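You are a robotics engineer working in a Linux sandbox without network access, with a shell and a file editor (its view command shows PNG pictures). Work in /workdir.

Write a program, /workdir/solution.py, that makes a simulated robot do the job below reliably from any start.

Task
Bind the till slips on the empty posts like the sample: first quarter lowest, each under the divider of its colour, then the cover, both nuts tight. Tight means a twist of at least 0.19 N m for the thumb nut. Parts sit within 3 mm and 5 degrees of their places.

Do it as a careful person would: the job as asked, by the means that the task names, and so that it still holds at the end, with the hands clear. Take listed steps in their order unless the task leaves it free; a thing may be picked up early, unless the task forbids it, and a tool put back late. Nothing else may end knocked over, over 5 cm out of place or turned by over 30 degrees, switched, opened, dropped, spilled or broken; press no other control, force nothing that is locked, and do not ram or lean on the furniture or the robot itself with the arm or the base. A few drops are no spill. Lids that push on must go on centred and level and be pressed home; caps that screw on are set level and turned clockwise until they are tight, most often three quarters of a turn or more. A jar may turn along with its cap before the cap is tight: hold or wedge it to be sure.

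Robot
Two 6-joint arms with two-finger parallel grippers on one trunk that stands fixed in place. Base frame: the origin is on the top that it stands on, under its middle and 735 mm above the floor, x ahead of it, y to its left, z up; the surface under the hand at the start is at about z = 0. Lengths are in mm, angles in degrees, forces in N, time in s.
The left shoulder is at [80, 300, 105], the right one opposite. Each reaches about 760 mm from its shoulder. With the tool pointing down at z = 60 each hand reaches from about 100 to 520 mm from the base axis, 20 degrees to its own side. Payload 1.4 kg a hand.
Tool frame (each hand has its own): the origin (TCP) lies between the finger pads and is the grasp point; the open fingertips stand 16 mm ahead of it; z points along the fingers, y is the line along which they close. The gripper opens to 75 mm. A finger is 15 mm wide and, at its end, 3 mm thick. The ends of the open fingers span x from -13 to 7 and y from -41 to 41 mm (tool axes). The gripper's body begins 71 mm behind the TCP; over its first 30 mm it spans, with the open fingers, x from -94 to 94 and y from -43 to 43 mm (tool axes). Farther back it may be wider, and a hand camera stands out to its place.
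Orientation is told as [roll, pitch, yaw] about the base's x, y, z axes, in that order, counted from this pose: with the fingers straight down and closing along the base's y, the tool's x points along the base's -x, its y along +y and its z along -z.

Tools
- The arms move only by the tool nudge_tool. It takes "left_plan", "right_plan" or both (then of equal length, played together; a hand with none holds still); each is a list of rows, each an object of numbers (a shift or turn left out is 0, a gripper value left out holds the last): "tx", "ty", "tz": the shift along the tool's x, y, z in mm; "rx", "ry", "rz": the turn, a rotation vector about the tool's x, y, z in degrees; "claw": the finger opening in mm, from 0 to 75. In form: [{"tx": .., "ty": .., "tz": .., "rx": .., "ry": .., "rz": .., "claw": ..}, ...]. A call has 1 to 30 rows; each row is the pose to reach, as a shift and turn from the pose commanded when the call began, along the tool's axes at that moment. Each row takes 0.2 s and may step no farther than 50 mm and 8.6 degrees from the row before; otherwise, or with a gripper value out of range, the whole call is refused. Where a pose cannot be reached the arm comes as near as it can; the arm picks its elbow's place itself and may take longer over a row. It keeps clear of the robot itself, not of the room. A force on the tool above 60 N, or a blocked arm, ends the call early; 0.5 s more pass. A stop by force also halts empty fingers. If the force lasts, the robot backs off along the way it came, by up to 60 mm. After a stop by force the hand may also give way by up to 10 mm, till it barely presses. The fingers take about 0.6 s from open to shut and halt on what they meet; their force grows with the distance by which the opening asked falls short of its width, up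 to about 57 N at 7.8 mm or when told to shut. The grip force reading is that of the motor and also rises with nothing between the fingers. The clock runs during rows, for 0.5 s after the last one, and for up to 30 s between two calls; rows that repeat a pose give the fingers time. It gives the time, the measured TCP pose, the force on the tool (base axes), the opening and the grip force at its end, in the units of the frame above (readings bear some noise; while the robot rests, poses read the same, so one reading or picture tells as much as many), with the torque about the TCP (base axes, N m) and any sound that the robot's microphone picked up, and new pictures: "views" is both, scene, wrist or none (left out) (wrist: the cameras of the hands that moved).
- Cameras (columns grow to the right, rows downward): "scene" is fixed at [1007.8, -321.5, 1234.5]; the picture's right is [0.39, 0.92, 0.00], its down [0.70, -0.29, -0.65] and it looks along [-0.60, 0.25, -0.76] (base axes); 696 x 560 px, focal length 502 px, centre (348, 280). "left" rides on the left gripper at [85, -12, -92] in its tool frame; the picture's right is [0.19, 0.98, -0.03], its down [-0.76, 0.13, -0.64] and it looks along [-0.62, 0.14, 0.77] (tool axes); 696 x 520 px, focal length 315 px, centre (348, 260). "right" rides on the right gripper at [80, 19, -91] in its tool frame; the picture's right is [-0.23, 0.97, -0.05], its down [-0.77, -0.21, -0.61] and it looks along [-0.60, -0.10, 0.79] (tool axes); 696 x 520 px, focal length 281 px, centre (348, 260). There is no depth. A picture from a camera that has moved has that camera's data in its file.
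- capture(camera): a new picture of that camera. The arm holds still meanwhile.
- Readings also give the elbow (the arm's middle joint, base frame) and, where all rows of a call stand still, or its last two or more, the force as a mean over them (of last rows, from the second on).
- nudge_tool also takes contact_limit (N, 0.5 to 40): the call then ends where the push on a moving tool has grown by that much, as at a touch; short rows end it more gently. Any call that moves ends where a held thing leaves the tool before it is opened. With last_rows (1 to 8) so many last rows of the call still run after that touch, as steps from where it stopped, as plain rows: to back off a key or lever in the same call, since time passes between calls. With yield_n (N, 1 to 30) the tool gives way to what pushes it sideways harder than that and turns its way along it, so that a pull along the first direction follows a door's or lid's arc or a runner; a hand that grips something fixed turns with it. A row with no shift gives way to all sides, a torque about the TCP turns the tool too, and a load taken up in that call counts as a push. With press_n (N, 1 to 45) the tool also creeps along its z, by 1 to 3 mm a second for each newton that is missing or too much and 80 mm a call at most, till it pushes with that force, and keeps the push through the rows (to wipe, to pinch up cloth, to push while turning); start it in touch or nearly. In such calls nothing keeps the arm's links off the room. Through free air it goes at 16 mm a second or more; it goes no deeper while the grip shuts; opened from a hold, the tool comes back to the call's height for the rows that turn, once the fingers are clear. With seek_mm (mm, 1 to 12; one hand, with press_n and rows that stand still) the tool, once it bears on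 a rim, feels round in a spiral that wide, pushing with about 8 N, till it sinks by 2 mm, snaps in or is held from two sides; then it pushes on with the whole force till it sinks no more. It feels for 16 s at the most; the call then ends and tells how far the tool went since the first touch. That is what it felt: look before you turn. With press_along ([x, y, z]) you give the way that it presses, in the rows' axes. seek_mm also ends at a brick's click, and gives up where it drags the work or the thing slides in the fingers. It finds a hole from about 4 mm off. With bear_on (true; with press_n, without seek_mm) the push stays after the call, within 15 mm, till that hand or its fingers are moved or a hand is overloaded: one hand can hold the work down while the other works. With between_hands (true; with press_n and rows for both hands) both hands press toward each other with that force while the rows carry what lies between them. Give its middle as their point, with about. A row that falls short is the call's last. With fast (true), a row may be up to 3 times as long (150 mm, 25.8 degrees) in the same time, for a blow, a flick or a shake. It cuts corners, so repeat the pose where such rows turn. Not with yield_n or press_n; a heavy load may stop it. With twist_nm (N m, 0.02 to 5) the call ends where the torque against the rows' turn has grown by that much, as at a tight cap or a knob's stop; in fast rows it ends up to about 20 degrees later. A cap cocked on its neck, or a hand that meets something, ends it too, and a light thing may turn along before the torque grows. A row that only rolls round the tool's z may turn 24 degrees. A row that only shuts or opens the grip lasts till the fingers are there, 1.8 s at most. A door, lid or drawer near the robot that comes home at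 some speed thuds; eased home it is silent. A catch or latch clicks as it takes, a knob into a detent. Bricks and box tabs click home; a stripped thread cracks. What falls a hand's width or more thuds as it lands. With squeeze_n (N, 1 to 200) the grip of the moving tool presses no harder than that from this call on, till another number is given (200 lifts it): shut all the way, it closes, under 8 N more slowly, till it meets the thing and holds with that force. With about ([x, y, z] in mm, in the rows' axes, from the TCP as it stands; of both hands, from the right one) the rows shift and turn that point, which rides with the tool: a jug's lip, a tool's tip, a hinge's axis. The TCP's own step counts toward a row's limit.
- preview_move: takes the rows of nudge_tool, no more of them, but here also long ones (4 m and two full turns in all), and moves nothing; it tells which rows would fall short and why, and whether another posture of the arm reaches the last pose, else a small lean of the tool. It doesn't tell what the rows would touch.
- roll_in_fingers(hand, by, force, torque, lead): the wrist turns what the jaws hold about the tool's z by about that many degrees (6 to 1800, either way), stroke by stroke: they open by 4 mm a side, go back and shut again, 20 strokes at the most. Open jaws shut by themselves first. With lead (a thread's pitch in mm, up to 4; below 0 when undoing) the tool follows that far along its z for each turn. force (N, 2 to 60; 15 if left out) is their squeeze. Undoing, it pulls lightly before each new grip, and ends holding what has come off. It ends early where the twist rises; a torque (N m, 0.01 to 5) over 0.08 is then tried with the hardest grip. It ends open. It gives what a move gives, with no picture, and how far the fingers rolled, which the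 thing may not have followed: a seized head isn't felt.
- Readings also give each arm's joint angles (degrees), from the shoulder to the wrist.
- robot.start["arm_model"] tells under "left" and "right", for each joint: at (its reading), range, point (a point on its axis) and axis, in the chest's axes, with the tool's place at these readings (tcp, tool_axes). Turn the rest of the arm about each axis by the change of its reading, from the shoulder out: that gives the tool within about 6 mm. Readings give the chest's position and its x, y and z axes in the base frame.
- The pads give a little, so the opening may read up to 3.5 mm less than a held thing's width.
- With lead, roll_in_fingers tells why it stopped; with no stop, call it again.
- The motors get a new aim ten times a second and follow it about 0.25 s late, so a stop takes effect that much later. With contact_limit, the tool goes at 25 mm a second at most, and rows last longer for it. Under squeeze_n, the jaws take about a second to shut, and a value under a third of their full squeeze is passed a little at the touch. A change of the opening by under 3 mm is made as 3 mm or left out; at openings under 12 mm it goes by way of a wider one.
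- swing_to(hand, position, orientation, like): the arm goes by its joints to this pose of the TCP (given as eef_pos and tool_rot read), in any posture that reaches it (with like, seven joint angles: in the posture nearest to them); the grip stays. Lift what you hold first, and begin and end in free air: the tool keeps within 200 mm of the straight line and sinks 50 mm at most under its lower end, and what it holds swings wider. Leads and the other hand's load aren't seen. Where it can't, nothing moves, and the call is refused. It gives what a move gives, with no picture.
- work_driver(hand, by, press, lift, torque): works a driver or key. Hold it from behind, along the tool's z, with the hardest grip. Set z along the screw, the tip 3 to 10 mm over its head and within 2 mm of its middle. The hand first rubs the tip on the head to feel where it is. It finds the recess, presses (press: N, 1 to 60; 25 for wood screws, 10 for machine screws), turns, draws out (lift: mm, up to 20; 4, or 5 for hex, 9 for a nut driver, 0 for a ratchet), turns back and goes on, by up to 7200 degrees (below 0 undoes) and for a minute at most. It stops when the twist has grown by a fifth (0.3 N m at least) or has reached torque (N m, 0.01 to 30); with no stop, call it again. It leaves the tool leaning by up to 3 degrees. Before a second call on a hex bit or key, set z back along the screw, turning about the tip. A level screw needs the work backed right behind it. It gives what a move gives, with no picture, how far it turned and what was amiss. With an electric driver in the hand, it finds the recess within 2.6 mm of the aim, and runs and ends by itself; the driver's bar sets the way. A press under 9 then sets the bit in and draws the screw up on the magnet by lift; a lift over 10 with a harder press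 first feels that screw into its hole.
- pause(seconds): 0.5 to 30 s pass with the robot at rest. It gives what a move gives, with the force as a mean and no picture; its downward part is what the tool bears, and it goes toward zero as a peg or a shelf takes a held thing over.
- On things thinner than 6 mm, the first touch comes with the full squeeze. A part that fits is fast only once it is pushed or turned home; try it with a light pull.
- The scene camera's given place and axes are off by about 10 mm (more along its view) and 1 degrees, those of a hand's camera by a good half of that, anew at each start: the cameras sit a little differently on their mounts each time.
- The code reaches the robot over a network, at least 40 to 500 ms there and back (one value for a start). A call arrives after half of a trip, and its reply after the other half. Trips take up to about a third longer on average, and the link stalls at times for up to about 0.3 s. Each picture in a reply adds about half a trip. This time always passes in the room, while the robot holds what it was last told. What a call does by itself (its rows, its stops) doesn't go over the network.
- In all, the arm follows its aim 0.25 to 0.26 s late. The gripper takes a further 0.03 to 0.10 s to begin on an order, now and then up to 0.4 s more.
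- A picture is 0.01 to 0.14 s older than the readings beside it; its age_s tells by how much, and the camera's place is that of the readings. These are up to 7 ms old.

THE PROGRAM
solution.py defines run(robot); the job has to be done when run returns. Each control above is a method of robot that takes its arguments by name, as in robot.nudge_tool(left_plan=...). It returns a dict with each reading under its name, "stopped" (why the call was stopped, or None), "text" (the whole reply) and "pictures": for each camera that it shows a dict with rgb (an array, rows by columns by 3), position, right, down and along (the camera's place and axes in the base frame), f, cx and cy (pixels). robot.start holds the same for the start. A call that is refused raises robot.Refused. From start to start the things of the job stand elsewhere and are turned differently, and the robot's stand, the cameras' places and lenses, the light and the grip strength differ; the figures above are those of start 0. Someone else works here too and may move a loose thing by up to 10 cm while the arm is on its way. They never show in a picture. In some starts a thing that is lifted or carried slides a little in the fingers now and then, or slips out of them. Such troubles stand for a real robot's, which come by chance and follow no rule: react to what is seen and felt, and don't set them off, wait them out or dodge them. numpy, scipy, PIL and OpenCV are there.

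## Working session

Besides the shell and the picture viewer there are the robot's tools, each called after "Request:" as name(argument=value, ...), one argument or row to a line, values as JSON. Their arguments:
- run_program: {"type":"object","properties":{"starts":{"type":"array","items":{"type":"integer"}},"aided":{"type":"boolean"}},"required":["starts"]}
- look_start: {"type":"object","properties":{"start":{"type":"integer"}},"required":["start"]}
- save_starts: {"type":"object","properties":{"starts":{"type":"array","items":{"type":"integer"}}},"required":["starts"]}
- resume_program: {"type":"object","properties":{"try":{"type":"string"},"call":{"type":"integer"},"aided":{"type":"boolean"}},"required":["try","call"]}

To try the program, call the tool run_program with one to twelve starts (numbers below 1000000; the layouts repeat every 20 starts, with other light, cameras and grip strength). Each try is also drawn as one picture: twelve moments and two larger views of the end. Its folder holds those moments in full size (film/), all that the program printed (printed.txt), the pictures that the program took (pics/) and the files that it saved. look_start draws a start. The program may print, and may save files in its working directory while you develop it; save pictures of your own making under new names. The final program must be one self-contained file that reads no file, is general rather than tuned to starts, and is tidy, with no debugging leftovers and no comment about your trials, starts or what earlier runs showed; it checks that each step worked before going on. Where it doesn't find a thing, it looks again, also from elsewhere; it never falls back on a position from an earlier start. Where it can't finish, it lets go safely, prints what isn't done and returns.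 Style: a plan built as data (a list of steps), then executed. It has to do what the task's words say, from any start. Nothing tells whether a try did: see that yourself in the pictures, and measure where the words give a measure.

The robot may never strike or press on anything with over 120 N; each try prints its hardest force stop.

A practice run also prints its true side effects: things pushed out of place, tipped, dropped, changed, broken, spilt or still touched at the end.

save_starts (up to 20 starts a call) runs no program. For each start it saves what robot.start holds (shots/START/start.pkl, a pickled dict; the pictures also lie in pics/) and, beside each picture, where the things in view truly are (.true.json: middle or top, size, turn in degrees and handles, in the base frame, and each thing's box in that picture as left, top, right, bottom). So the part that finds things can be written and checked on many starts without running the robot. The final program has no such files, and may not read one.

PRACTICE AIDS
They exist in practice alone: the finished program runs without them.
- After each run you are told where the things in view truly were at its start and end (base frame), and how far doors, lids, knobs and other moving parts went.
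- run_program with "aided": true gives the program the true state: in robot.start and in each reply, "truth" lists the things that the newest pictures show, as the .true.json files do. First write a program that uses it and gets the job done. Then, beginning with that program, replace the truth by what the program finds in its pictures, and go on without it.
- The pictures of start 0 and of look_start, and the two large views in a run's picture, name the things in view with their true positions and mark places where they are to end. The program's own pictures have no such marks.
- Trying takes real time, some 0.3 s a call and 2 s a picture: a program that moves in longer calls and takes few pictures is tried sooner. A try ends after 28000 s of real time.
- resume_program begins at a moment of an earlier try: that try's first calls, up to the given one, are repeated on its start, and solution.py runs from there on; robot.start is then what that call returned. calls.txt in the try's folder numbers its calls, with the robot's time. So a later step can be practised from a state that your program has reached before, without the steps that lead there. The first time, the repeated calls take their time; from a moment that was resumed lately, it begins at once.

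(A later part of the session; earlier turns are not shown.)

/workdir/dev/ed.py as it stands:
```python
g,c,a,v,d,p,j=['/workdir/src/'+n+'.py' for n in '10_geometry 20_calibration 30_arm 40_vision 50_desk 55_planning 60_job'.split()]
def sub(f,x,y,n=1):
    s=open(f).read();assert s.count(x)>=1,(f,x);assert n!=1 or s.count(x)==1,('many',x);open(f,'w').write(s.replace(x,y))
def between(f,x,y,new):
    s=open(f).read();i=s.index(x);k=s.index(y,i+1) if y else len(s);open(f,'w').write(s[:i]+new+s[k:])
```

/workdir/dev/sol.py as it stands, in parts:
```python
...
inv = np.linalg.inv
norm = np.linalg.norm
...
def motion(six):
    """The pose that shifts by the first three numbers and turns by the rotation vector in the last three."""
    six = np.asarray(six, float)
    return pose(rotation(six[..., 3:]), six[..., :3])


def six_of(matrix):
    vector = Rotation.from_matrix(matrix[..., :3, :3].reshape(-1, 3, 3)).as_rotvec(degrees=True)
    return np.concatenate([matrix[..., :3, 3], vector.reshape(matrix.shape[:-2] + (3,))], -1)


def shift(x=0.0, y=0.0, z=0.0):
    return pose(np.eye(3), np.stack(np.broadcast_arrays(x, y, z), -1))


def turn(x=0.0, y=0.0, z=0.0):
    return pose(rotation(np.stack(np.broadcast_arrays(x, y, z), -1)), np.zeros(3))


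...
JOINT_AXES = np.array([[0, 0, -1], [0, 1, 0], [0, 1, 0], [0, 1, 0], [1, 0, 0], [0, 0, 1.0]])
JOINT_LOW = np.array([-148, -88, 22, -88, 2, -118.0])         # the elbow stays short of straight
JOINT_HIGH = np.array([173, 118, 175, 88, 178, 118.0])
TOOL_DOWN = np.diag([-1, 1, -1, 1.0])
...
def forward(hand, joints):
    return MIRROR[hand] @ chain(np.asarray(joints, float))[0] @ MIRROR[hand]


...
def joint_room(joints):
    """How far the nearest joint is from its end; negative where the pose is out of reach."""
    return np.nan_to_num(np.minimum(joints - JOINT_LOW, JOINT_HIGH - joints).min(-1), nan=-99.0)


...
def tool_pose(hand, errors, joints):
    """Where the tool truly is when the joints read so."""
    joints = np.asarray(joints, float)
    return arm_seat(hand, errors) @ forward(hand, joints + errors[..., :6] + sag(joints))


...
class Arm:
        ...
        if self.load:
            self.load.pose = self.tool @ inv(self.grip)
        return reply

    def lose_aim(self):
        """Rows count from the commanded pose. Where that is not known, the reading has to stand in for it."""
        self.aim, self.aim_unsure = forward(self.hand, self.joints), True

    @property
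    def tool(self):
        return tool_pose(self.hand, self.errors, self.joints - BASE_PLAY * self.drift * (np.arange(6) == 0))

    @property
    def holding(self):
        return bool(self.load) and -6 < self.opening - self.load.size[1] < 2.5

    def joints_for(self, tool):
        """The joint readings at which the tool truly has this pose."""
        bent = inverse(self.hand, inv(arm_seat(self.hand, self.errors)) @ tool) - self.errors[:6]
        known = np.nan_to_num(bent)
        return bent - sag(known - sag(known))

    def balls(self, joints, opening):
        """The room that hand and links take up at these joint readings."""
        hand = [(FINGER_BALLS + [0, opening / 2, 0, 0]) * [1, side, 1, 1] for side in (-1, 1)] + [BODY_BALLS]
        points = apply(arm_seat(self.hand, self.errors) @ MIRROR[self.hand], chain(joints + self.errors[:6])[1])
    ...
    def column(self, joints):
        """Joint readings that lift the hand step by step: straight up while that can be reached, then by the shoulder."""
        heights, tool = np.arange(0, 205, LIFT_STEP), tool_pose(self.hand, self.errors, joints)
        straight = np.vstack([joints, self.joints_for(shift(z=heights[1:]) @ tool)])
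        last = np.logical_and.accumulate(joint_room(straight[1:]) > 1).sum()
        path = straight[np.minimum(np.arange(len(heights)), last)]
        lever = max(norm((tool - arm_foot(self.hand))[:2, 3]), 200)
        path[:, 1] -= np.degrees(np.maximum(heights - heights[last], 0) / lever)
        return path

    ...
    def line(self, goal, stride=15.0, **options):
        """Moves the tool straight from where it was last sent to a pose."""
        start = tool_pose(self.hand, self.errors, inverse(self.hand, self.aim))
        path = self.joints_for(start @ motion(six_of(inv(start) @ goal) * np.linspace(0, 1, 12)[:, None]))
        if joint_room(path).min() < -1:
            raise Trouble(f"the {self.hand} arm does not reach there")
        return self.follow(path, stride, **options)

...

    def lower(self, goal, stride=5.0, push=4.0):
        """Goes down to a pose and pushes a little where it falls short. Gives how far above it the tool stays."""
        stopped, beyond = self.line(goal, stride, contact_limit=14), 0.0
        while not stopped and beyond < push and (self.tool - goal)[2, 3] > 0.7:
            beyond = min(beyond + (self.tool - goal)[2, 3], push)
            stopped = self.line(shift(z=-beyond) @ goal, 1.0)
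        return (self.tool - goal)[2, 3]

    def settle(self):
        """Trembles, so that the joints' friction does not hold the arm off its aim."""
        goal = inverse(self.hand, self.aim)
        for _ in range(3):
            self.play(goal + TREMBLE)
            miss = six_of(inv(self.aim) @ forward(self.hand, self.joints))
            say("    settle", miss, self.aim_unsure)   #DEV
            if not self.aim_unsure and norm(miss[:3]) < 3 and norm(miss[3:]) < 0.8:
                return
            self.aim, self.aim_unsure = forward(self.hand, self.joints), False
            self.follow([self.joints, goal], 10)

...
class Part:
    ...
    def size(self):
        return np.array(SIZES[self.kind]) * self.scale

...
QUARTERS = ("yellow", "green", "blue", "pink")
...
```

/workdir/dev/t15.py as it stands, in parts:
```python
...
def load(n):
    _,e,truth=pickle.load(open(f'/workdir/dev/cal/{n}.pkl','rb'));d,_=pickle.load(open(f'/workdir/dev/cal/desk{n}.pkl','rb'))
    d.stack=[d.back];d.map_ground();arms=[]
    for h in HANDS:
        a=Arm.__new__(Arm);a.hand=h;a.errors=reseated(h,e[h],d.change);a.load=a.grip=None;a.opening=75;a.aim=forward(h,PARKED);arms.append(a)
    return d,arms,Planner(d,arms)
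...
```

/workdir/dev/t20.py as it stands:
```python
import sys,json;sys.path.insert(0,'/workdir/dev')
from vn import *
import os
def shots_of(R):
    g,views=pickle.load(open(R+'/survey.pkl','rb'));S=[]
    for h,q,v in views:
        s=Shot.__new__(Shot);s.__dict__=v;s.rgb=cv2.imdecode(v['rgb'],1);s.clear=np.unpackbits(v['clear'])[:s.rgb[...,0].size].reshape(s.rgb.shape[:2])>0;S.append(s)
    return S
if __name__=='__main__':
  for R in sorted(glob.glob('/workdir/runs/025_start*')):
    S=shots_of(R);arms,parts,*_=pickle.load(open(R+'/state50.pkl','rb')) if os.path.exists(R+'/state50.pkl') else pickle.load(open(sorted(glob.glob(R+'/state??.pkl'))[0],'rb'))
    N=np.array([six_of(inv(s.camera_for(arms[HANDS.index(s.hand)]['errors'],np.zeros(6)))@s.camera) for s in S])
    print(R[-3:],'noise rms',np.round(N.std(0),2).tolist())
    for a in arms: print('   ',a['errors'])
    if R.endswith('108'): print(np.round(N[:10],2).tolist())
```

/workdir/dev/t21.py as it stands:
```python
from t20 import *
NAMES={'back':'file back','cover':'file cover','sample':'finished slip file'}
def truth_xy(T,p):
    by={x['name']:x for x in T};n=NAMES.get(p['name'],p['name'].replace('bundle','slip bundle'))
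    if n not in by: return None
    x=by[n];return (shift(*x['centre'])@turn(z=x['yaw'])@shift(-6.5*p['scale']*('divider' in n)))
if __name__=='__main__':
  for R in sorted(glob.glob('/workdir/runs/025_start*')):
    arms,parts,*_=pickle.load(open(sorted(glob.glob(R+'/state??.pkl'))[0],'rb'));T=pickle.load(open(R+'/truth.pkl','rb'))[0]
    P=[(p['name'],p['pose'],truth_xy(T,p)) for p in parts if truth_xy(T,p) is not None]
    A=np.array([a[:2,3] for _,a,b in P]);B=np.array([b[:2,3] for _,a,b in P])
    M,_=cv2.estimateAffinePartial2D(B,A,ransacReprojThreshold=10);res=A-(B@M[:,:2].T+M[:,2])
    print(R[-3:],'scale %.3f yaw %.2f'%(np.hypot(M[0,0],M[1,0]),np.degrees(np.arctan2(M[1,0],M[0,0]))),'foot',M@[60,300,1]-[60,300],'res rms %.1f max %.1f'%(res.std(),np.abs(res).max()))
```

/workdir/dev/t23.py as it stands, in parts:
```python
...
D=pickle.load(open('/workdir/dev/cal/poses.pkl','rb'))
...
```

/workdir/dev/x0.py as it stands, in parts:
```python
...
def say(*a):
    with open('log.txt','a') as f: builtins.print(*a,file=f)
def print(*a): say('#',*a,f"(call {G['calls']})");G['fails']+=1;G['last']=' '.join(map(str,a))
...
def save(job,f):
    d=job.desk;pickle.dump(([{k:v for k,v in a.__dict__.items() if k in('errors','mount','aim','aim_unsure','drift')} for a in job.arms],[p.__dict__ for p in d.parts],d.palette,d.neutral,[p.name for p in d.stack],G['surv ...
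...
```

```bash
cd /workdir && ls runs/025_start108/film; sed -n '/^## bind the yellow bundle/,+8p' runs/025_start108/log.txt | cut -c1-170; grep -E "^(229|230|231|232|233|366|367|368|376|377) " runs/025_start108/calls.txt | tr '\n' ';'; python -c "
from PIL import Image
im=Image.open('runs/025_start108/film.png');print(im.size);im.resize((1400,int(1400*im.size[1]/im.size[0]))).save('v/a.png')"
```

```text
00_0s.png
01_29s.png
02_65s.png
03_92s.png
04_173s.png
05_230s.png
06_331s.png
07_413s.png
08_579s.png
09_723s.png
10_950s.png
11_999s.png
## bind the yellow bundle call 52
    leg yellow bundle left off 0 lean -7 roll 0 last False cost 4.2 at [528.8 397.8   8.6] call 52
  0 confirm yellow bundle [-1.8  3.7  3.7  0.2 -0.2  0.5] sh 1.00 1.00 n 59 dt 0.05 
    settle [ 0.0  0.1  1.4  0.1  0.3 -0.2] False
    down short -1.9 at [-1.2  0.4  2.1] F [-9.2, -3.0, -1.3]
  1 held yellow bundle [ 3.0  0.4 -2.6 -0.2  0.3 -0.2] sh 0.93 1.00 n 53 dt 0.04 
    put short 0.6 at [-1.4 -0.7 -0.4] F [0.7, -0.2, 1.0]
    leg yellow bundle left off 0 lean 0 roll 0 last True cost 0.6 at [161.2 621.0   4.9] call 69
  2 confirm yellow bundle [ 0.1  0.2  0.3  0.6 -0.2 -0.0] sh 1.00 1.00 n 63 dt 0.06 
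229 583.6 s nudge_tool;230 585.0 s nudge_tool;231 588.8 s nudge_tool;232 589.9 s nudge_tool;233 591.1 s nudge_tool;366 915.3 s nudge_tool;367 916.6 s nudge_tool;368 918.2 s nudge_tool;376 933.7 s nudge_tool;377 934.9 s nudge_tool;(1280, 1000)
```

View /workdir/v/a.png

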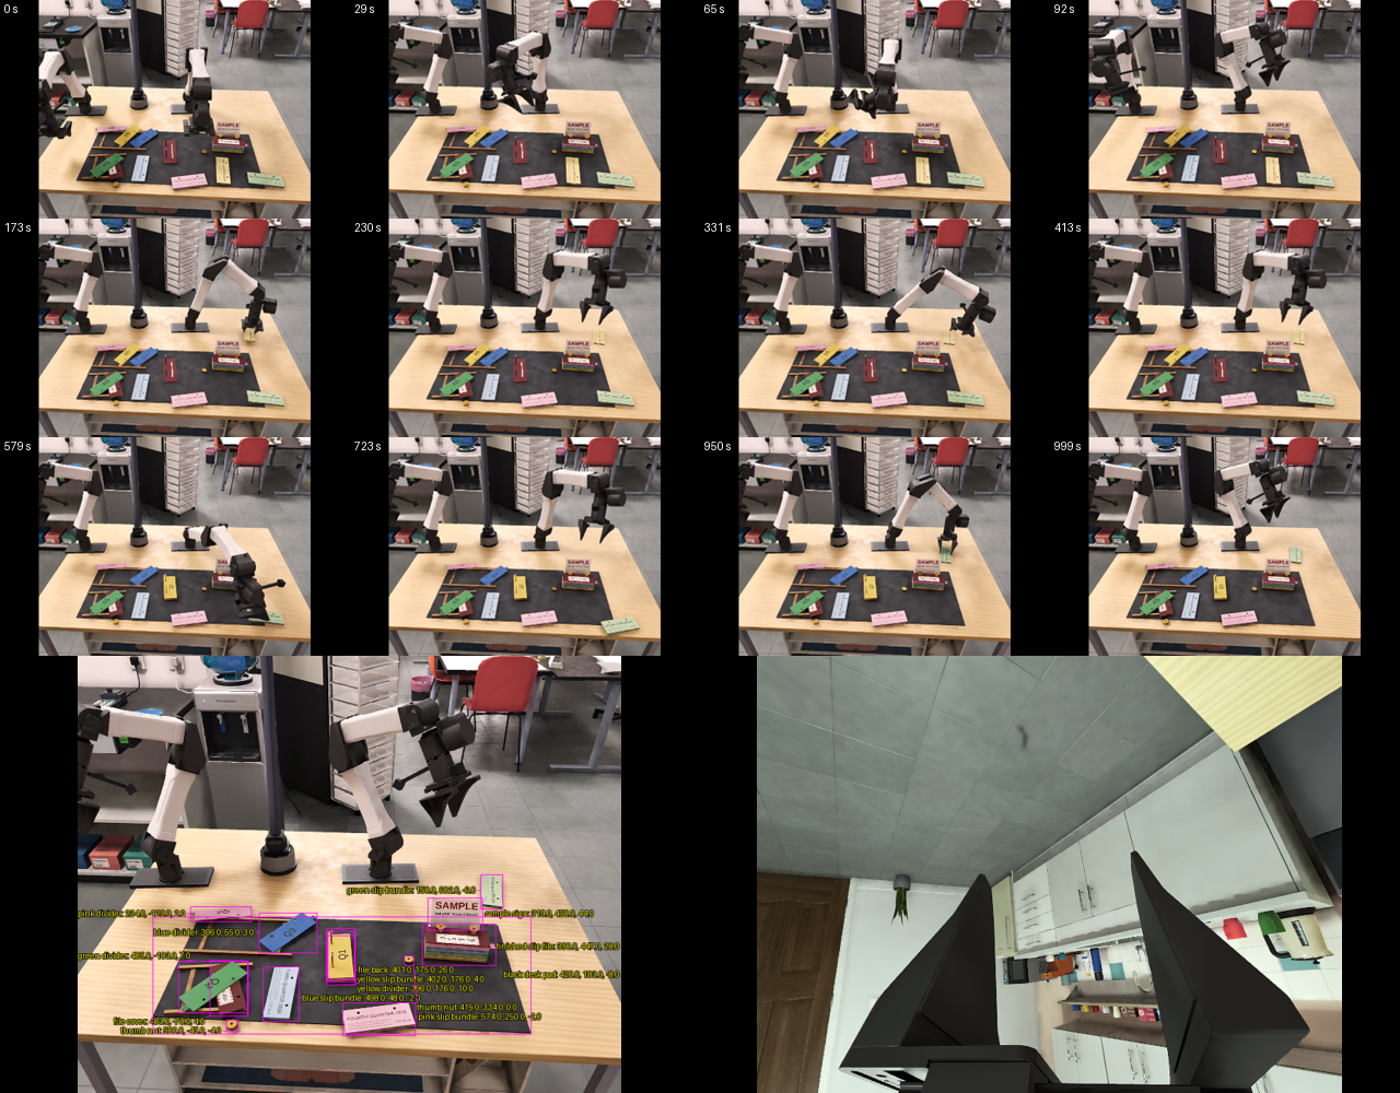

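```bash
cd /workdir && cat > dev/t25.py <<'E'
from t23 import *
for k in sys.argv[1:]:
  d=D[k];e=d['errors'][0]
  for v in [v for v in d['views']+d['close'] if v[0]=='left']:
    raw=forward('left',v[1]);true=d['to_true']@v[3]@inv(v[2]@motion(e[6:12]));mod=d['to_true']@tool_pose('left',e,v[1])
    print(v[1].round().astype(int),raw[:3,3].round().astype(int),'true-raw',(true-raw)[:3,3],'%.1f'%norm((true-raw)[:3,3]),six_of(true@inv(raw))[3:],'model-raw',(mod-raw)[:3,3],six_of(mod@inv(raw))[3:])
E
python dev/t25.py 108 107
```

```text
[ 37   3  88  83 120 -97] [377 212 230] true-raw [-4.5 -7.4  4.3] 9.7 [-0.5 -2.2 -0.7] model-raw [-4.6 -7.4  4.4] [-0.5 -2.2 -0.7]
[   2  -12  116   73  138 -108] [305 441 208] true-raw [-4.3 -2.3  3.5] 6.0 [ 0.1 -2.3 -0.6] model-raw [-4.4 -2.1  3.6] [ 0.1 -2.3 -0.6]
[ -21   19   75   82  123 -107] [371 552 211] true-raw [-3.4  1.7  2.7] 4.7 [ 0.6 -2.0 -0.7] model-raw [-3.1  1.7  2.7] [ 0.6 -2.1 -0.7]
[-10  10  96  81 131 -70] [314 488 185] true-raw [-3.1  0.1  0.8] 3.2 [ 0.3 -2.3 -0.6] model-raw [-3.1  0.1  0.8] [ 0.3 -2.3 -0.6]
[  6 -13  98  80  76  59] [287 200 217] true-raw [-2.4 -0.6  2.7] 3.7 [ 0.6 -3.0 -0.6] model-raw [-2.5 -0.8  2.7] [ 0.6 -3.0 -0.6]
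[-41  12  68  83  61 109] [421 457 275] true-raw [-7.1  5.5  3.8] 9.8 [ 1.9 -1.9 -0.5] model-raw [-7.1  5.3  3.7] [ 1.8 -1.9 -0.5]
[-43  13  92  79  40 103] [407 412 209] true-raw [-7.7  3.3  1.0] 8.4 [ 2.1 -2.3 -0.6] model-raw [-7.8  3.4  0.9] [ 2.1 -2.2 -0.6]
[ 34   9  69  81  81 105] [338  30 261] true-raw [-4.4 -6.2  3.5] 8.4 [-0.2 -2.8 -0.6] model-raw [-4.4 -6.0  3.4] [-0.1 -2.8 -0.6]
[16 31 69 80 49 85] [407  51 171] true-raw [-4.1 -2.2 -0.8] 4.7 [ 0.2 -3.3 -0.6] model-raw [-4.0 -2.5 -0.9] [ 0.2 -3.3 -0.6]
[10 12 89 81 38 26] [311 110 214] true-raw [-4.4 -1.7 -2.7] 5.5 [ 0.4 -3.5 -0.6] model-raw [-4.3 -1.5 -2.6] [ 0.4 -3.6 -0.5]
[-11  59  32  84  87 -19] [519 400  53] true-raw [ 1.4 -2.0 -2.7] 3.7 [ 0.7 -2.2 -1.3] model-raw [-0.1  1.8  1.0] [ 0.8 -2.4 -0.8]
[52 42 60 76 87 17] [300 -38  68] true-raw [-2.9 -7.4 -3.5] 8.7 [-0.7 -2.6 -0.9] model-raw [-2.1 -7.6 -2.9] [-0.9 -2.5 -0.8]
[ -16   66   28   75  113 -116] [579 558  51] true-raw [ 4.5 -7.0 -1.1] 8.4 [ 0.6 -1.5 -1.6] model-raw [-1.8  0.4  3.5] [ 0.6 -1.9 -0.7]
[ 37   3  88  83 120 -98] [377 214 230] true-raw [-6.3  4.5 -0.4] 7.7 [-1.1 -2.0  3.9] model-raw [-6.2  4.3 -0.4] [-1.2 -2.0  3.8]
[   2  -13  117   73  138 -109] [301 443 207] true-raw [-5.8  3.0 -1.0] 6.6 [-0.9 -3.9  3.0] model-raw [-5.9  3.3 -1.0] [-0.8 -3.9  3.0]
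[ -21   18   75   82  123 -107] [370 554 213] true-raw [-5.4  1.8 -1.9] 6.0 [-0.5 -3.1  3.7] model-raw [-5.4  2.1 -1.9] [-0.5 -3.0  3.7]
[-11  10  96  81 131 -71] [313 489 185] true-raw [-5.1  0.9 -2.2] 5.6 [ 0.1 -3.5  3.5] model-raw [-4.9  0.8 -2.1] [ 0.1 -3.5  3.5]
[  6 -13  98  80  76  58] [287 200 218] true-raw [-0.8  1.8  0.6] 2.1 [-0.9  0.8  4.3] model-raw [-0.7  1.2  0.6] [-0.9  0.7  4.2]
[-41  12  68  84  61 109] [419 456 278] true-raw [-2.1  7.4  0.9] 7.8 [-3.4  0.2  3.8] model-raw [-2.2  7.4  0.9] [-3.4  0.3  3.8]
[-43  13  92  79  40 103] [408 412 211] true-raw [-0.3  6.7  0.6] 6.8 [-3.1  1.8  2.9] model-raw [-0.5  6.6  0.6] [-3.1  1.8  2.9]
[ 34   9  70  81  81 105] [338  32 256] true-raw [-0.7  1.7 -1.9] 2.6 [0.1 1.0 4.2] model-raw [-0.7  1.7 -1.8] [0.1 1.0 4.2]
[16 31 70 81 49 84] [405  53 171] true-raw [ 1.7  2.0 -0.5] 2.7 [1.4 2.3 3.4] model-raw [ 1.9  2.4 -0.6] [1.4 2.3 3.5]
[10 12 89 82 38 26] [310 110 215] true-raw [-0.6  1.2  1.5] 2.0 [1.2 2.8 2.8] model-raw [-0.7  1.2  1.6] [1.1 2.8 2.8]
[-23  51  47  82  90 -29] [455 487  58] true-raw [-1.2 -1.7  0.1] 2.1 [-1.2 -0.3  4.6] model-raw [-0.0 -1.7  0.4] [-0.9 -0.6  4.5]
[ 66  60  24  84 101  55] [ 260 -169   76] true-raw [ -2.3   2.3 -10.5] 11.0 [ 1.2 -0.5  4.3] model-raw [-0.2  2.2 -9.1] [ 0.5 -0.6  4.3]
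[60 50 46 85 84 43] [238 -98  72] true-raw [-0.7  5.0 -8.1] 9.5 [ 1.8 -1.0  2.8] model-raw [-0.2  1.8 -7.2] [ 1.8 -0.9  4.5]
[-13  57  35  86  90 -18] [502 414  57] true-raw [-1.4 -1.5  1.5] 2.5 [-1.0 -0.1  4.4] model-raw [-0.2 -1.3  1.3] [-0.8 -0.4  4.5]
[ 28  63  24  88  78 106] [491 -16  75] true-raw [ 3.0  4.2 -1.4] 5.4 [0.9 1.2 4.4] model-raw [ 3.1  3.9 -1.5] [0.9 0.7 4.4]
[35 57 33 82 89 -4] [450  29  65] true-raw [-3.9  2.6 -1.9] 5.0 [0.8 0.0 4.5] model-raw [-2.4  1.7 -1.4] [ 0.4 -0.0  4.5]
[ 58   9 106  60  95  39] [205  42  72] true-raw [-2.6  2.8 -4.2] 5.7 [ 0.8 -1.0  4.7] model-raw [-1.2  2.4 -4.7] [ 0.6 -0.9  4.5]
[ 18  44  59  77  90 -68] [491 206  58] true-raw [-4.5  4.2  1.2] 6.3 [ 0.3 -0.2  4.6] model-raw [-4.1  3.2  1.1] [ 0.2 -0.3  4.5]
```

```bash
cd /workdir
cd dev && cat > e1.py <<'E'
from ed import *
sub(g,'''JOINT_LOW = np.array([-148, -88, 22, -88, 2, -118.0])         # the elbow stays short of straight
JOINT_HIGH = np.array([173, 118, 175, 88, 178, 118.0])''','''JOINT_LOW = np.array([-148, -88, 25, -88, 2, -118.0])         # the elbow stays short of straight
JOINT_HIGH = np.array([173, 118, 175, 87, 178, 118.0])
STRETCHED = 42.0                                             # below this elbow angle, the errors change quickly with it''')
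sub(a,'''straight up while that can be reached, then by the shoulder."""''','''straight up while the joints have room, then by the shoulder."""''')
sub(a,"accumulate(joint_room(straight[1:]) > 1).sum()","accumulate((joint_room(straight[1:]) > 3) & (straight[1:, 2] > STRETCHED)).sum()")
between(a,"    def lower(self","    def settle",'''    def lower(self, goal, stride=5.0, push=4.0, **options):
        """Goes down to a pose and pushes a little where it falls short. Gives how far above it the tool stays."""
        stopped, beyond = self.line(goal, stride, **options), 0.0
        while not stopped and beyond < push and (self.tool - goal)[2, 3] > 0.7:
            beyond = min(beyond + (self.tool - goal)[2, 3], push)
            stopped = self.line(shift(z=-beyond) @ goal, 1.0)
        return (self.tool - goal)[2, 3]

''')
sub(a,'''    def joints_for(self''','''    @property
    def twist(self):
        """The torque that works against a clockwise turn, in N m."""
        return self.reply[self.hand + "_ft_torque"][2]

    def near(self, joints, distance, angle):
        miss = six_of(inv(forward(self.hand, joints)) @ forward(self.hand, self.joints))
        return norm(miss[:3]) < distance and norm(miss[3:]) < angle

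    def joints_for(self''')
sub(a,'''            miss = six_of(inv(self.aim) @ forward(self.hand, self.joints))
            say("    settle", miss, self.aim_unsure)   #DEV
            if not self.aim_unsure and norm(miss[:3]) < 3 and norm(miss[3:]) < 0.8:''','''            say("    settle", six_of(inv(self.aim) @ forward(self.hand, self.joints)), self.aim_unsure)   #DEV
            if not self.aim_unsure and self.near(goal, 3, 0.8):''')
E
python e1.py; cd ..; grep -h "settle" runs/025*/log.txt | python -c "
import sys,re,numpy as np
v=np.array([[float(x) for x in re.findall(r'-?\d+\.\d',l)] for l in sys.stdin if 'False' in l]);n=np.linalg.norm(v[:,:3],axis=1);print(len(n),np.percentile(n,[50,90,95,99]),(n>3).mean())"; grep -h -E "seat short" runs/025*/log.txt | awk '{printf "%s ",$3}'; echo; grep -h -E "down short" runs/025*/log.txt | awk '{printf "%s ",$3}'; echo; for f in runs/025*/log.txt; do awk '/^##/{if(n)printf "%d ",n;n=0}/peck/{n++}END{print n}' $f; done; grep -h -E "peck short" runs/025*/log.txt | awk '{print $3}' | sort -n | tr '\n' ' '
```

```text
278 [1.2747413  3.10837438 3.96287951 8.05862837] 0.11151079136690648
-0.1 1.3 0.5 0.1 0.5 -0.3 0.6 -0.1 1.3 0.2 -1.5 -1.0 0.2 0.5 -0.4 -0.4 2.3 -0.4 6.5 4.0 -0.4 0.6 -0.0 1.8 0.1 0.2 0.1 0.5 0.5 5.1 3.4 -0.2 0.7 0.4 0.4 -1.0 -0.2 -0.6 -0.8 -0.5 5.8 3.6 0.6 -0.1 0.3 0.0 1.7 -0.7 0.6 0.0 0.0 1.5 0.1 0.2 -0.1 0.2 2.7 -0.3 0.3 -0.3 2.2 -0.7 0.8 -0.0 0.6 0.4 0.3 2.0 0.2 1.1 0.3 3.4 0.2 0.4 0.6 0.3 0.0 0.2 -0.2 
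1.1 0.0 -1.2 -0.4 -3.1 3.1 -0.8 3.0 0.4 2.0 0.6 -2.0 -0.9 -0.2 2.8 -1.3 0.5 -0.0 2.8 -0.5 -0.1 0.6 0.3 -0.9 -4.0 -2.3 -0.7 0.4 0.3 0.1 -0.1 1.0 2.0 -0.4 2.0 0.1 -2.7 -0.2 0.1 0.1 0.2 -1.1 2.1 -1.0 -0.2 2.4 -1.3 0.4 3.2 -1.5 -0.3 -2.5 -0.8 -1.4 -0.1 -3.0 -0.6 2.5 0.8 -0.4 2.2 -0.2 2.8 -1.1 0.1 -0.6 2.6 -1.0 -0.6 -0.5 -0.5 0.9 -0.0 0.5 -1.6 -0.6 1.9 0.6 -0.2 -0.7 0.6 1.0 -2.1 2.0 -0.7 -0.3 0.1 1.7 -0.3 -0.5 0.2 -0.9 -0.3 0.5 3.8 -0.3 3.5 -0.4 -0.1 0.3 -0.4 -1.2 -1.9 0.4 0.1 0.9 3.0 1.7 -2.2 0.2 
1 2 1 1 1 1 1 1 1 1 1 0
1 1 1 1 1 1 1 1 1 2 2 0
1 1 1 1 1 1 1 1 1 1 1 0
1 1 1 1 1 1 1 1 1 1 1 0
1 1 1 1 1 1 1 1 1 1 1 0
1 1 1 1 1 1 1 1 1 4 1 0
1 2 1 1 1 1 1 1 1 1 10 0
1 1 0
-0.9 0.1 0.5 0.5 0.6 0.6 0.7 0.8 1.2 1.2 1.3 1.3 1.3 1.3 1.4 1.4 1.4 1.4 1.5 1.5 1.5 1.6 1.6 1.7 1.7 1.7 1.8 1.8 1.9 1.9 1.9 1.9 1.9 2.0 2.0 2.0 2.0 2.0 2.0 2.0 2.0 2.0 2.1 2.1 2.2 2.2 2.2 2.2 2.3 2.3 2.3 2.3 2.4 2.5 2.5 2.5 2.5 2.6 2.6 2.6 2.6 2.6 2.7 2.7 2.7 2.9 3.2 3.2 3.2 3.4 3.4 3.5 3.6 3.6 3.7 3.8 3.9 3.9 4.2 6.0 6.0 6.0 6.0 6.0 6.1 6.2 6.5 6.5 6.7 6.7 6.9 7.3 7.8 8.0 8.0 
```

```bash
cd /workdir && sed -n '/^## set the second nut/,$p' runs/025_start107/log.txt | grep -v settle | cut -c1-150; for f in runs/025*/log.txt; do awk '/^##/{t=$0}/seat short/{if($3>3)print t,$0}' $f; done; for f in runs/025*/log.txt; do awk '/^##/{t=$2}/peck short/{if(t=="set")printf "%s ",$3}/seat short/{if(t=="set")printf "(%s) ",$3}END{print ""}' $f; done
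```

```text
## set the second nut on its post call 380
    leg second nut left off 0 lean 0 roll 0 last True cost 1.3 at [567.4 333.0  12.8] call 380
 81 confirm second nut [ 0.1  1.6 -0.6  0.0 -0.0  0.0] sh 0.81 0.92 n 28 dt 0.25 
    down short -1.2 at [-0.7  1.4  1.2] F [7.5, 1.3, 1.8]
 82 held second nut [-0.6 -0.5 -0.0  0.1 -0.5 -0.0] sh 0.85 1.00 n 19 dt 0.40 
 83 held second nut [ 0.0 -0.6  0.0  0.0 -0.2 -0.0] sh 0.85 1.00 n 19 dt 0.31 
 84 held second nut [ 0.1 -0.4  0.0 -0.5 -0.1 -0.0] sh 1.00 1.00 n 19 dt 0.47 
 85 confirm cover [ 1.5 -0.5 -0.8  0.0  0.0 -0.2] sh 0.55 1.00 n 57 dt 0.12 
    peck short 6.0 at [0.4 0.1 2.0] [ 0.4 -0.8 -5.5] F [1.7, -1.8, 3.3]
    peck short 6.0 at [-0.2  0.7  2.0] [-0.7  0.8 -5.7] F [1.2, -2.4, 7.0]
    peck short 6.0 at [0.7 0.8 2.1] [ 0.3  1.7 -5.7] F [0.6, -2.4, 5.1]
    peck short 6.1 at [ 0.4 -0.5  1.9] [ 0.1  0.2 -5.1] F [1.0, 1.3, 3.6]
    peck short 6.0 at [ 1.0 -0.4  2.0] [ 0.7 -0.4 -5.9] F [1.4, -0.4, 4.2]
    peck short 6.2 at [0.3 0.1 1.8] [ 0.5  0.8 -5.6] F [1.4, -1.3, 3.6]
 86 held second nut [-0.1 -0.6 -0.0 -0.5  0.3  0.0] sh 0.85 1.00 n 19 dt 0.44 
 87 held second nut [ 0.0 -0.6 -0.1 -0.5 -0.2 -0.0] sh 1.00 1.00 n 19 dt 0.43 
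 88 confirm cover [-0.1 -0.0 -0.0  0.0  0.0  0.4] sh 0.64 1.00 n 57 dt 0.11 
    peck short 6.5 at [0.4 0.6 1.5] [ 0.5 -0.8 -4.9] F [1.5, -1.3, 5.0]
    peck short 6.7 at [0.4 0.5 1.3] [ 0.3  1.1 -5.4] F [1.2, -2.1, 3.5]
    peck short 6.7 at [0.2 1.4 1.3] [-0.3  1.6 -5.9] F [-0.1, 0.4, 3.4]
    peck short 2.0 at [-1.4 -1.5  6.0] [ 0.1 -0.6 -4.4] F [-3.1, 3.0, -0.5]
    seat short 0.0 at [-0.5 -0.7 -5.0] F [-2.9, 2.7, -2.1]
 89 confirm cover [-0.8 -0.6  0.9  0.0  0.0  0.2] sh 0.96 1.00 n 32 dt 0.13 
 90 gap second nut [ 1.1 -1.0  4.6  0.0  0.0 -0.0] sh 0.88 0.58 n 28 dt 0.24 
## take the hands clear call 435
# done: the slips are bound and both nuts are tight (call 436)
VERDICT done: the slips are bound and both nuts are tight | t=843 troubles 0 bad [] nuts [[-38, 18, 12], [39, 18, 12]]
## bind the pink divider call 306     seat short 6.5 at [-0.4  0.1 -7.5] F [3.9, -1.4, 8.5]
## bind the cover call 328     seat short 4.0 at [-0.5 -0.3 -5.1] F [0.4, 0.1, 6.7]
## bind the pink divider call 251     seat short 5.1 at [ 0.2 -0.2 -6.1] F [2.0, -0.2, 6.7]
## bind the cover call 275     seat short 3.4 at [ 0.6 -0.4 -4.3] F [0.9, 1.2, 6.0]
## bind the pink divider call 291     seat short 5.8 at [-0.4  0.4 -6.8] F [1.1, -0.3, 4.9]
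## bind the cover call 313     seat short 3.6 at [-0.5 -0.0 -4.6] F [2.7, -1.4, 5.0]
## bind the blue divider call 186     seat short 3.4 at [-0.5  0.5 -4.4] F [2.7, 0.1, 6.4]
2.6 (0.2) 0.6 (-1.5) 
6.9 1.4 (-0.4) 6.0 2.1 (0.6) 
2.3 (-0.2) 3.4 (0.7) 
1.5 (0.6) 1.2 (-0.1) 
2.2 (0.2) 1.6 (-0.1) 
7.8 8.0 8.0 1.7 (0.6) 1.7 (0.4) 
2.6 (0.3) 6.0 6.0 6.0 6.1 6.0 6.2 6.5 6.7 6.7 2.0 (0.0) 
```

```bash
cd /workdir && cat > dev/t26.py <<'E'
from t21 import *
for R in sorted(glob.glob('/workdir/runs/'+sys.argv[1])):
    TT=pickle.load(open(R+'/truth.pkl','rb'));by={}
    for k in sorted(TT): by.update({x['name']:x for x in TT[k]})
    b=by['file back'];F=shift(*b['centre'])@turn(z=b['yaw'])
    ns=[f'{c} {k}' for c in QUARTERS for k in('slip bundle','divider')]+['file cover']
    print(R[-3:],[int(by[n]['centre'][2]-b['centre'][2]) for n in ns],[round((by[n]['yaw']-b['yaw']+180)%360-180) for n in ns],b['size'],[l.split()[2] for l in open(R+'/log.txt') if 'seat short' in l])
E
python dev/t26.py "025*"; sed -n '/^## bind the pink divider/,/^## set the first/p' runs/025_start103/log.txt | grep -v settle | cut -c1-150
```

```text
101 [-23, -17, -11, -5, 0, 6, 12, 17, 20] [1, 1, 0, 0, 0, 1, 1, 1, 1] [150.0, 62.0, 64.0] ['-0.1', '1.3', '0.5', '0.1', '0.5', '-0.3', '0.6', '-0.1', '1.3', '0.2', '-1.5']
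102 [-23, -17, -11, -5, 1, 7, 13, 20, 23] [0, 0, 0, 0, 0, 0, 0, 0, 0] [161.0, 66.0, 69.0] ['-1.0', '0.2', '0.5', '-0.4', '-0.4', '2.3', '-0.4', '6.5', '4.0', '-0.4', '0.6']
103 [-22, -16, -10, -5, 1, 6, 12, 17, 20] [0, 0, 0, 0, 0, 0, 0, 0, 0] [146.0, 60.0, 63.0] ['-0.0', '1.8', '0.1', '0.2', '0.1', '0.5', '0.5', '5.1', '3.4', '-0.2', '0.7']
104 [-25, -19, -12, -6, 0, 7, 13, 19, 22] [0, 0, 0, -1, -1, -1, 0, 0, 0] [165.0, 68.0, 71.0] ['0.4', '0.4', '-1.0', '-0.2', '-0.6', '-0.8', '-0.5', '5.8', '3.6', '0.6', '-0.1']
105 [-24, -17, -11, -5, 1, 7, 14, 20, 23] [0, 0, 1, 1, 1, 1, 2, 2, 1] [161.0, 66.0, 69.0] ['0.3', '0.0', '1.7', '-0.7', '0.6', '0.0', '0.0', '1.5', '0.1', '0.2', '-0.1']
106 [-24, -18, -11, -5, 1, 8, 14, 21, 24] [0, 0, 0, 1, 1, 0, 0, 1, 1] [166.0, 68.0, 71.0] ['0.2', '2.7', '-0.3', '0.3', '-0.3', '2.2', '-0.7', '0.8', '-0.0', '0.6', '0.4']
107 [-23, -17, -11, -5, 1, 6, 12, 18, 21] [0, 0, 0, 0, 0, 0, 0, 0, 0] [152.0, 62.0, 65.0] ['0.3', '2.0', '0.2', '1.1', '0.3', '3.4', '0.2', '0.4', '0.6', '0.3', '0.0']
108 [-22, -16, -32, -19, -28, -23, -28, -24, -22] [0, -1, 163, 135, 173, -48, -85, 98, -162] [149.0, 61.0, 64.0] ['0.2', '-0.2']
## bind the pink divider call 251
    leg pink divider left off -15 lean 0 roll 0 last True cost 1.3 at [ 343.4 -115.4   11.2] call 251
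 45 confirm pink divider [-2.1  0.4  0.3 -0.6 -0.1  0.2] sh 0.98 1.00 n 65 dt 0.05 
    down short -2.7 at [ 0.7 -1.6  5.7] F [2.8, -4.7, -0.3]
 46 held pink divider [-0.6 -1.5  0.3  0.2  0.0  0.2] sh 0.91 0.96 n 55 dt 0.01 
 47 held pink divider [-0.5 -0.0  0.0  0.0 -0.1 -0.1] sh 1.00 1.00 n 55 dt 0.05 
 48 held pink divider [-0.2  0.0 -0.2  0.0  0.0 -0.0] sh 1.00 0.96 n 55 dt 0.10 
 49 confirm pink bundle [ 0.7 -0.4 -0.2 -0.0 -0.0  0.1] sh 0.97 1.00 n 50 dt 0.06 
    peck short 2.3 at [ 0.1 -0.4  5.7] [-0.5  0.4 -5.0] F [-3.5, 1.0, -0.8]
    ! left 597.0 call 272 5 [ 0.1 -0.1 -9.1  0.2  0.1  0.1] [ 15.3   5.3 114.5  60.4  90.4 105.7] 53.4 
    seat short 5.1 at [ 0.2 -0.2 -6.1] F [2.0, -0.2, 6.7]
    ! left 598.4 call 273 1 [-0.1  0.9 -9.8 -0.1  0.1  0.1] [ 15.3   5.3 114.3  60.8  90.3 105.7] 64.3 
 50 confirm pink divider [0.2 0.7 0.3 0.0 0.0 0.0] sh 1.00 1.00 n 45 dt 0.01 
## bind the cover call 275
    leg cover left off 15 lean 7 roll 0 last True cost 2.3 at [495.8  -9.7  11.1] call 275
 51 confirm cover [ 0.2  0.0 -0.3  0.6  0.1 -0.0] sh 0.93 0.96 n 84 dt 0.02 
    down short -0.2 at [ 0.4 -1.1  3.3] F [2.3, -2.1, 0.6]
 52 held cover [-0.4 -1.3  0.2  0.3  0.1 -0.3] sh 0.84 0.86 n 71 dt 0.05 
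 53 held cover [-0.2  0.1 -0.3  0.0 -0.1 -0.0] sh 0.92 1.00 n 71 dt 0.04 
 54 held cover [-0.4  0.1 -0.6  0.7 -0.2 -0.1] sh 0.98 1.00 n 71 dt 0.06 
 55 confirm pink divider [-0.4 -0.0 -0.5 -0.0  0.0 -0.0] sh 0.98 1.00 n 54 dt 0.05 
    peck short 2.4 at [-1.1 -0.2  5.5] [-0.2 -0.2 -4.7] F [-0.4, -0.2, 0.8]
    seat short 3.4 at [ 0.6 -0.4 -4.3] F [0.9, 1.2, 6.0]
 56 confirm cover [-0.2 -0.1 -0.1  0.0 -0.0  0.1] sh 0.92 1.00 n 62 dt 0.02 
## set the first nut on its post call 300
```

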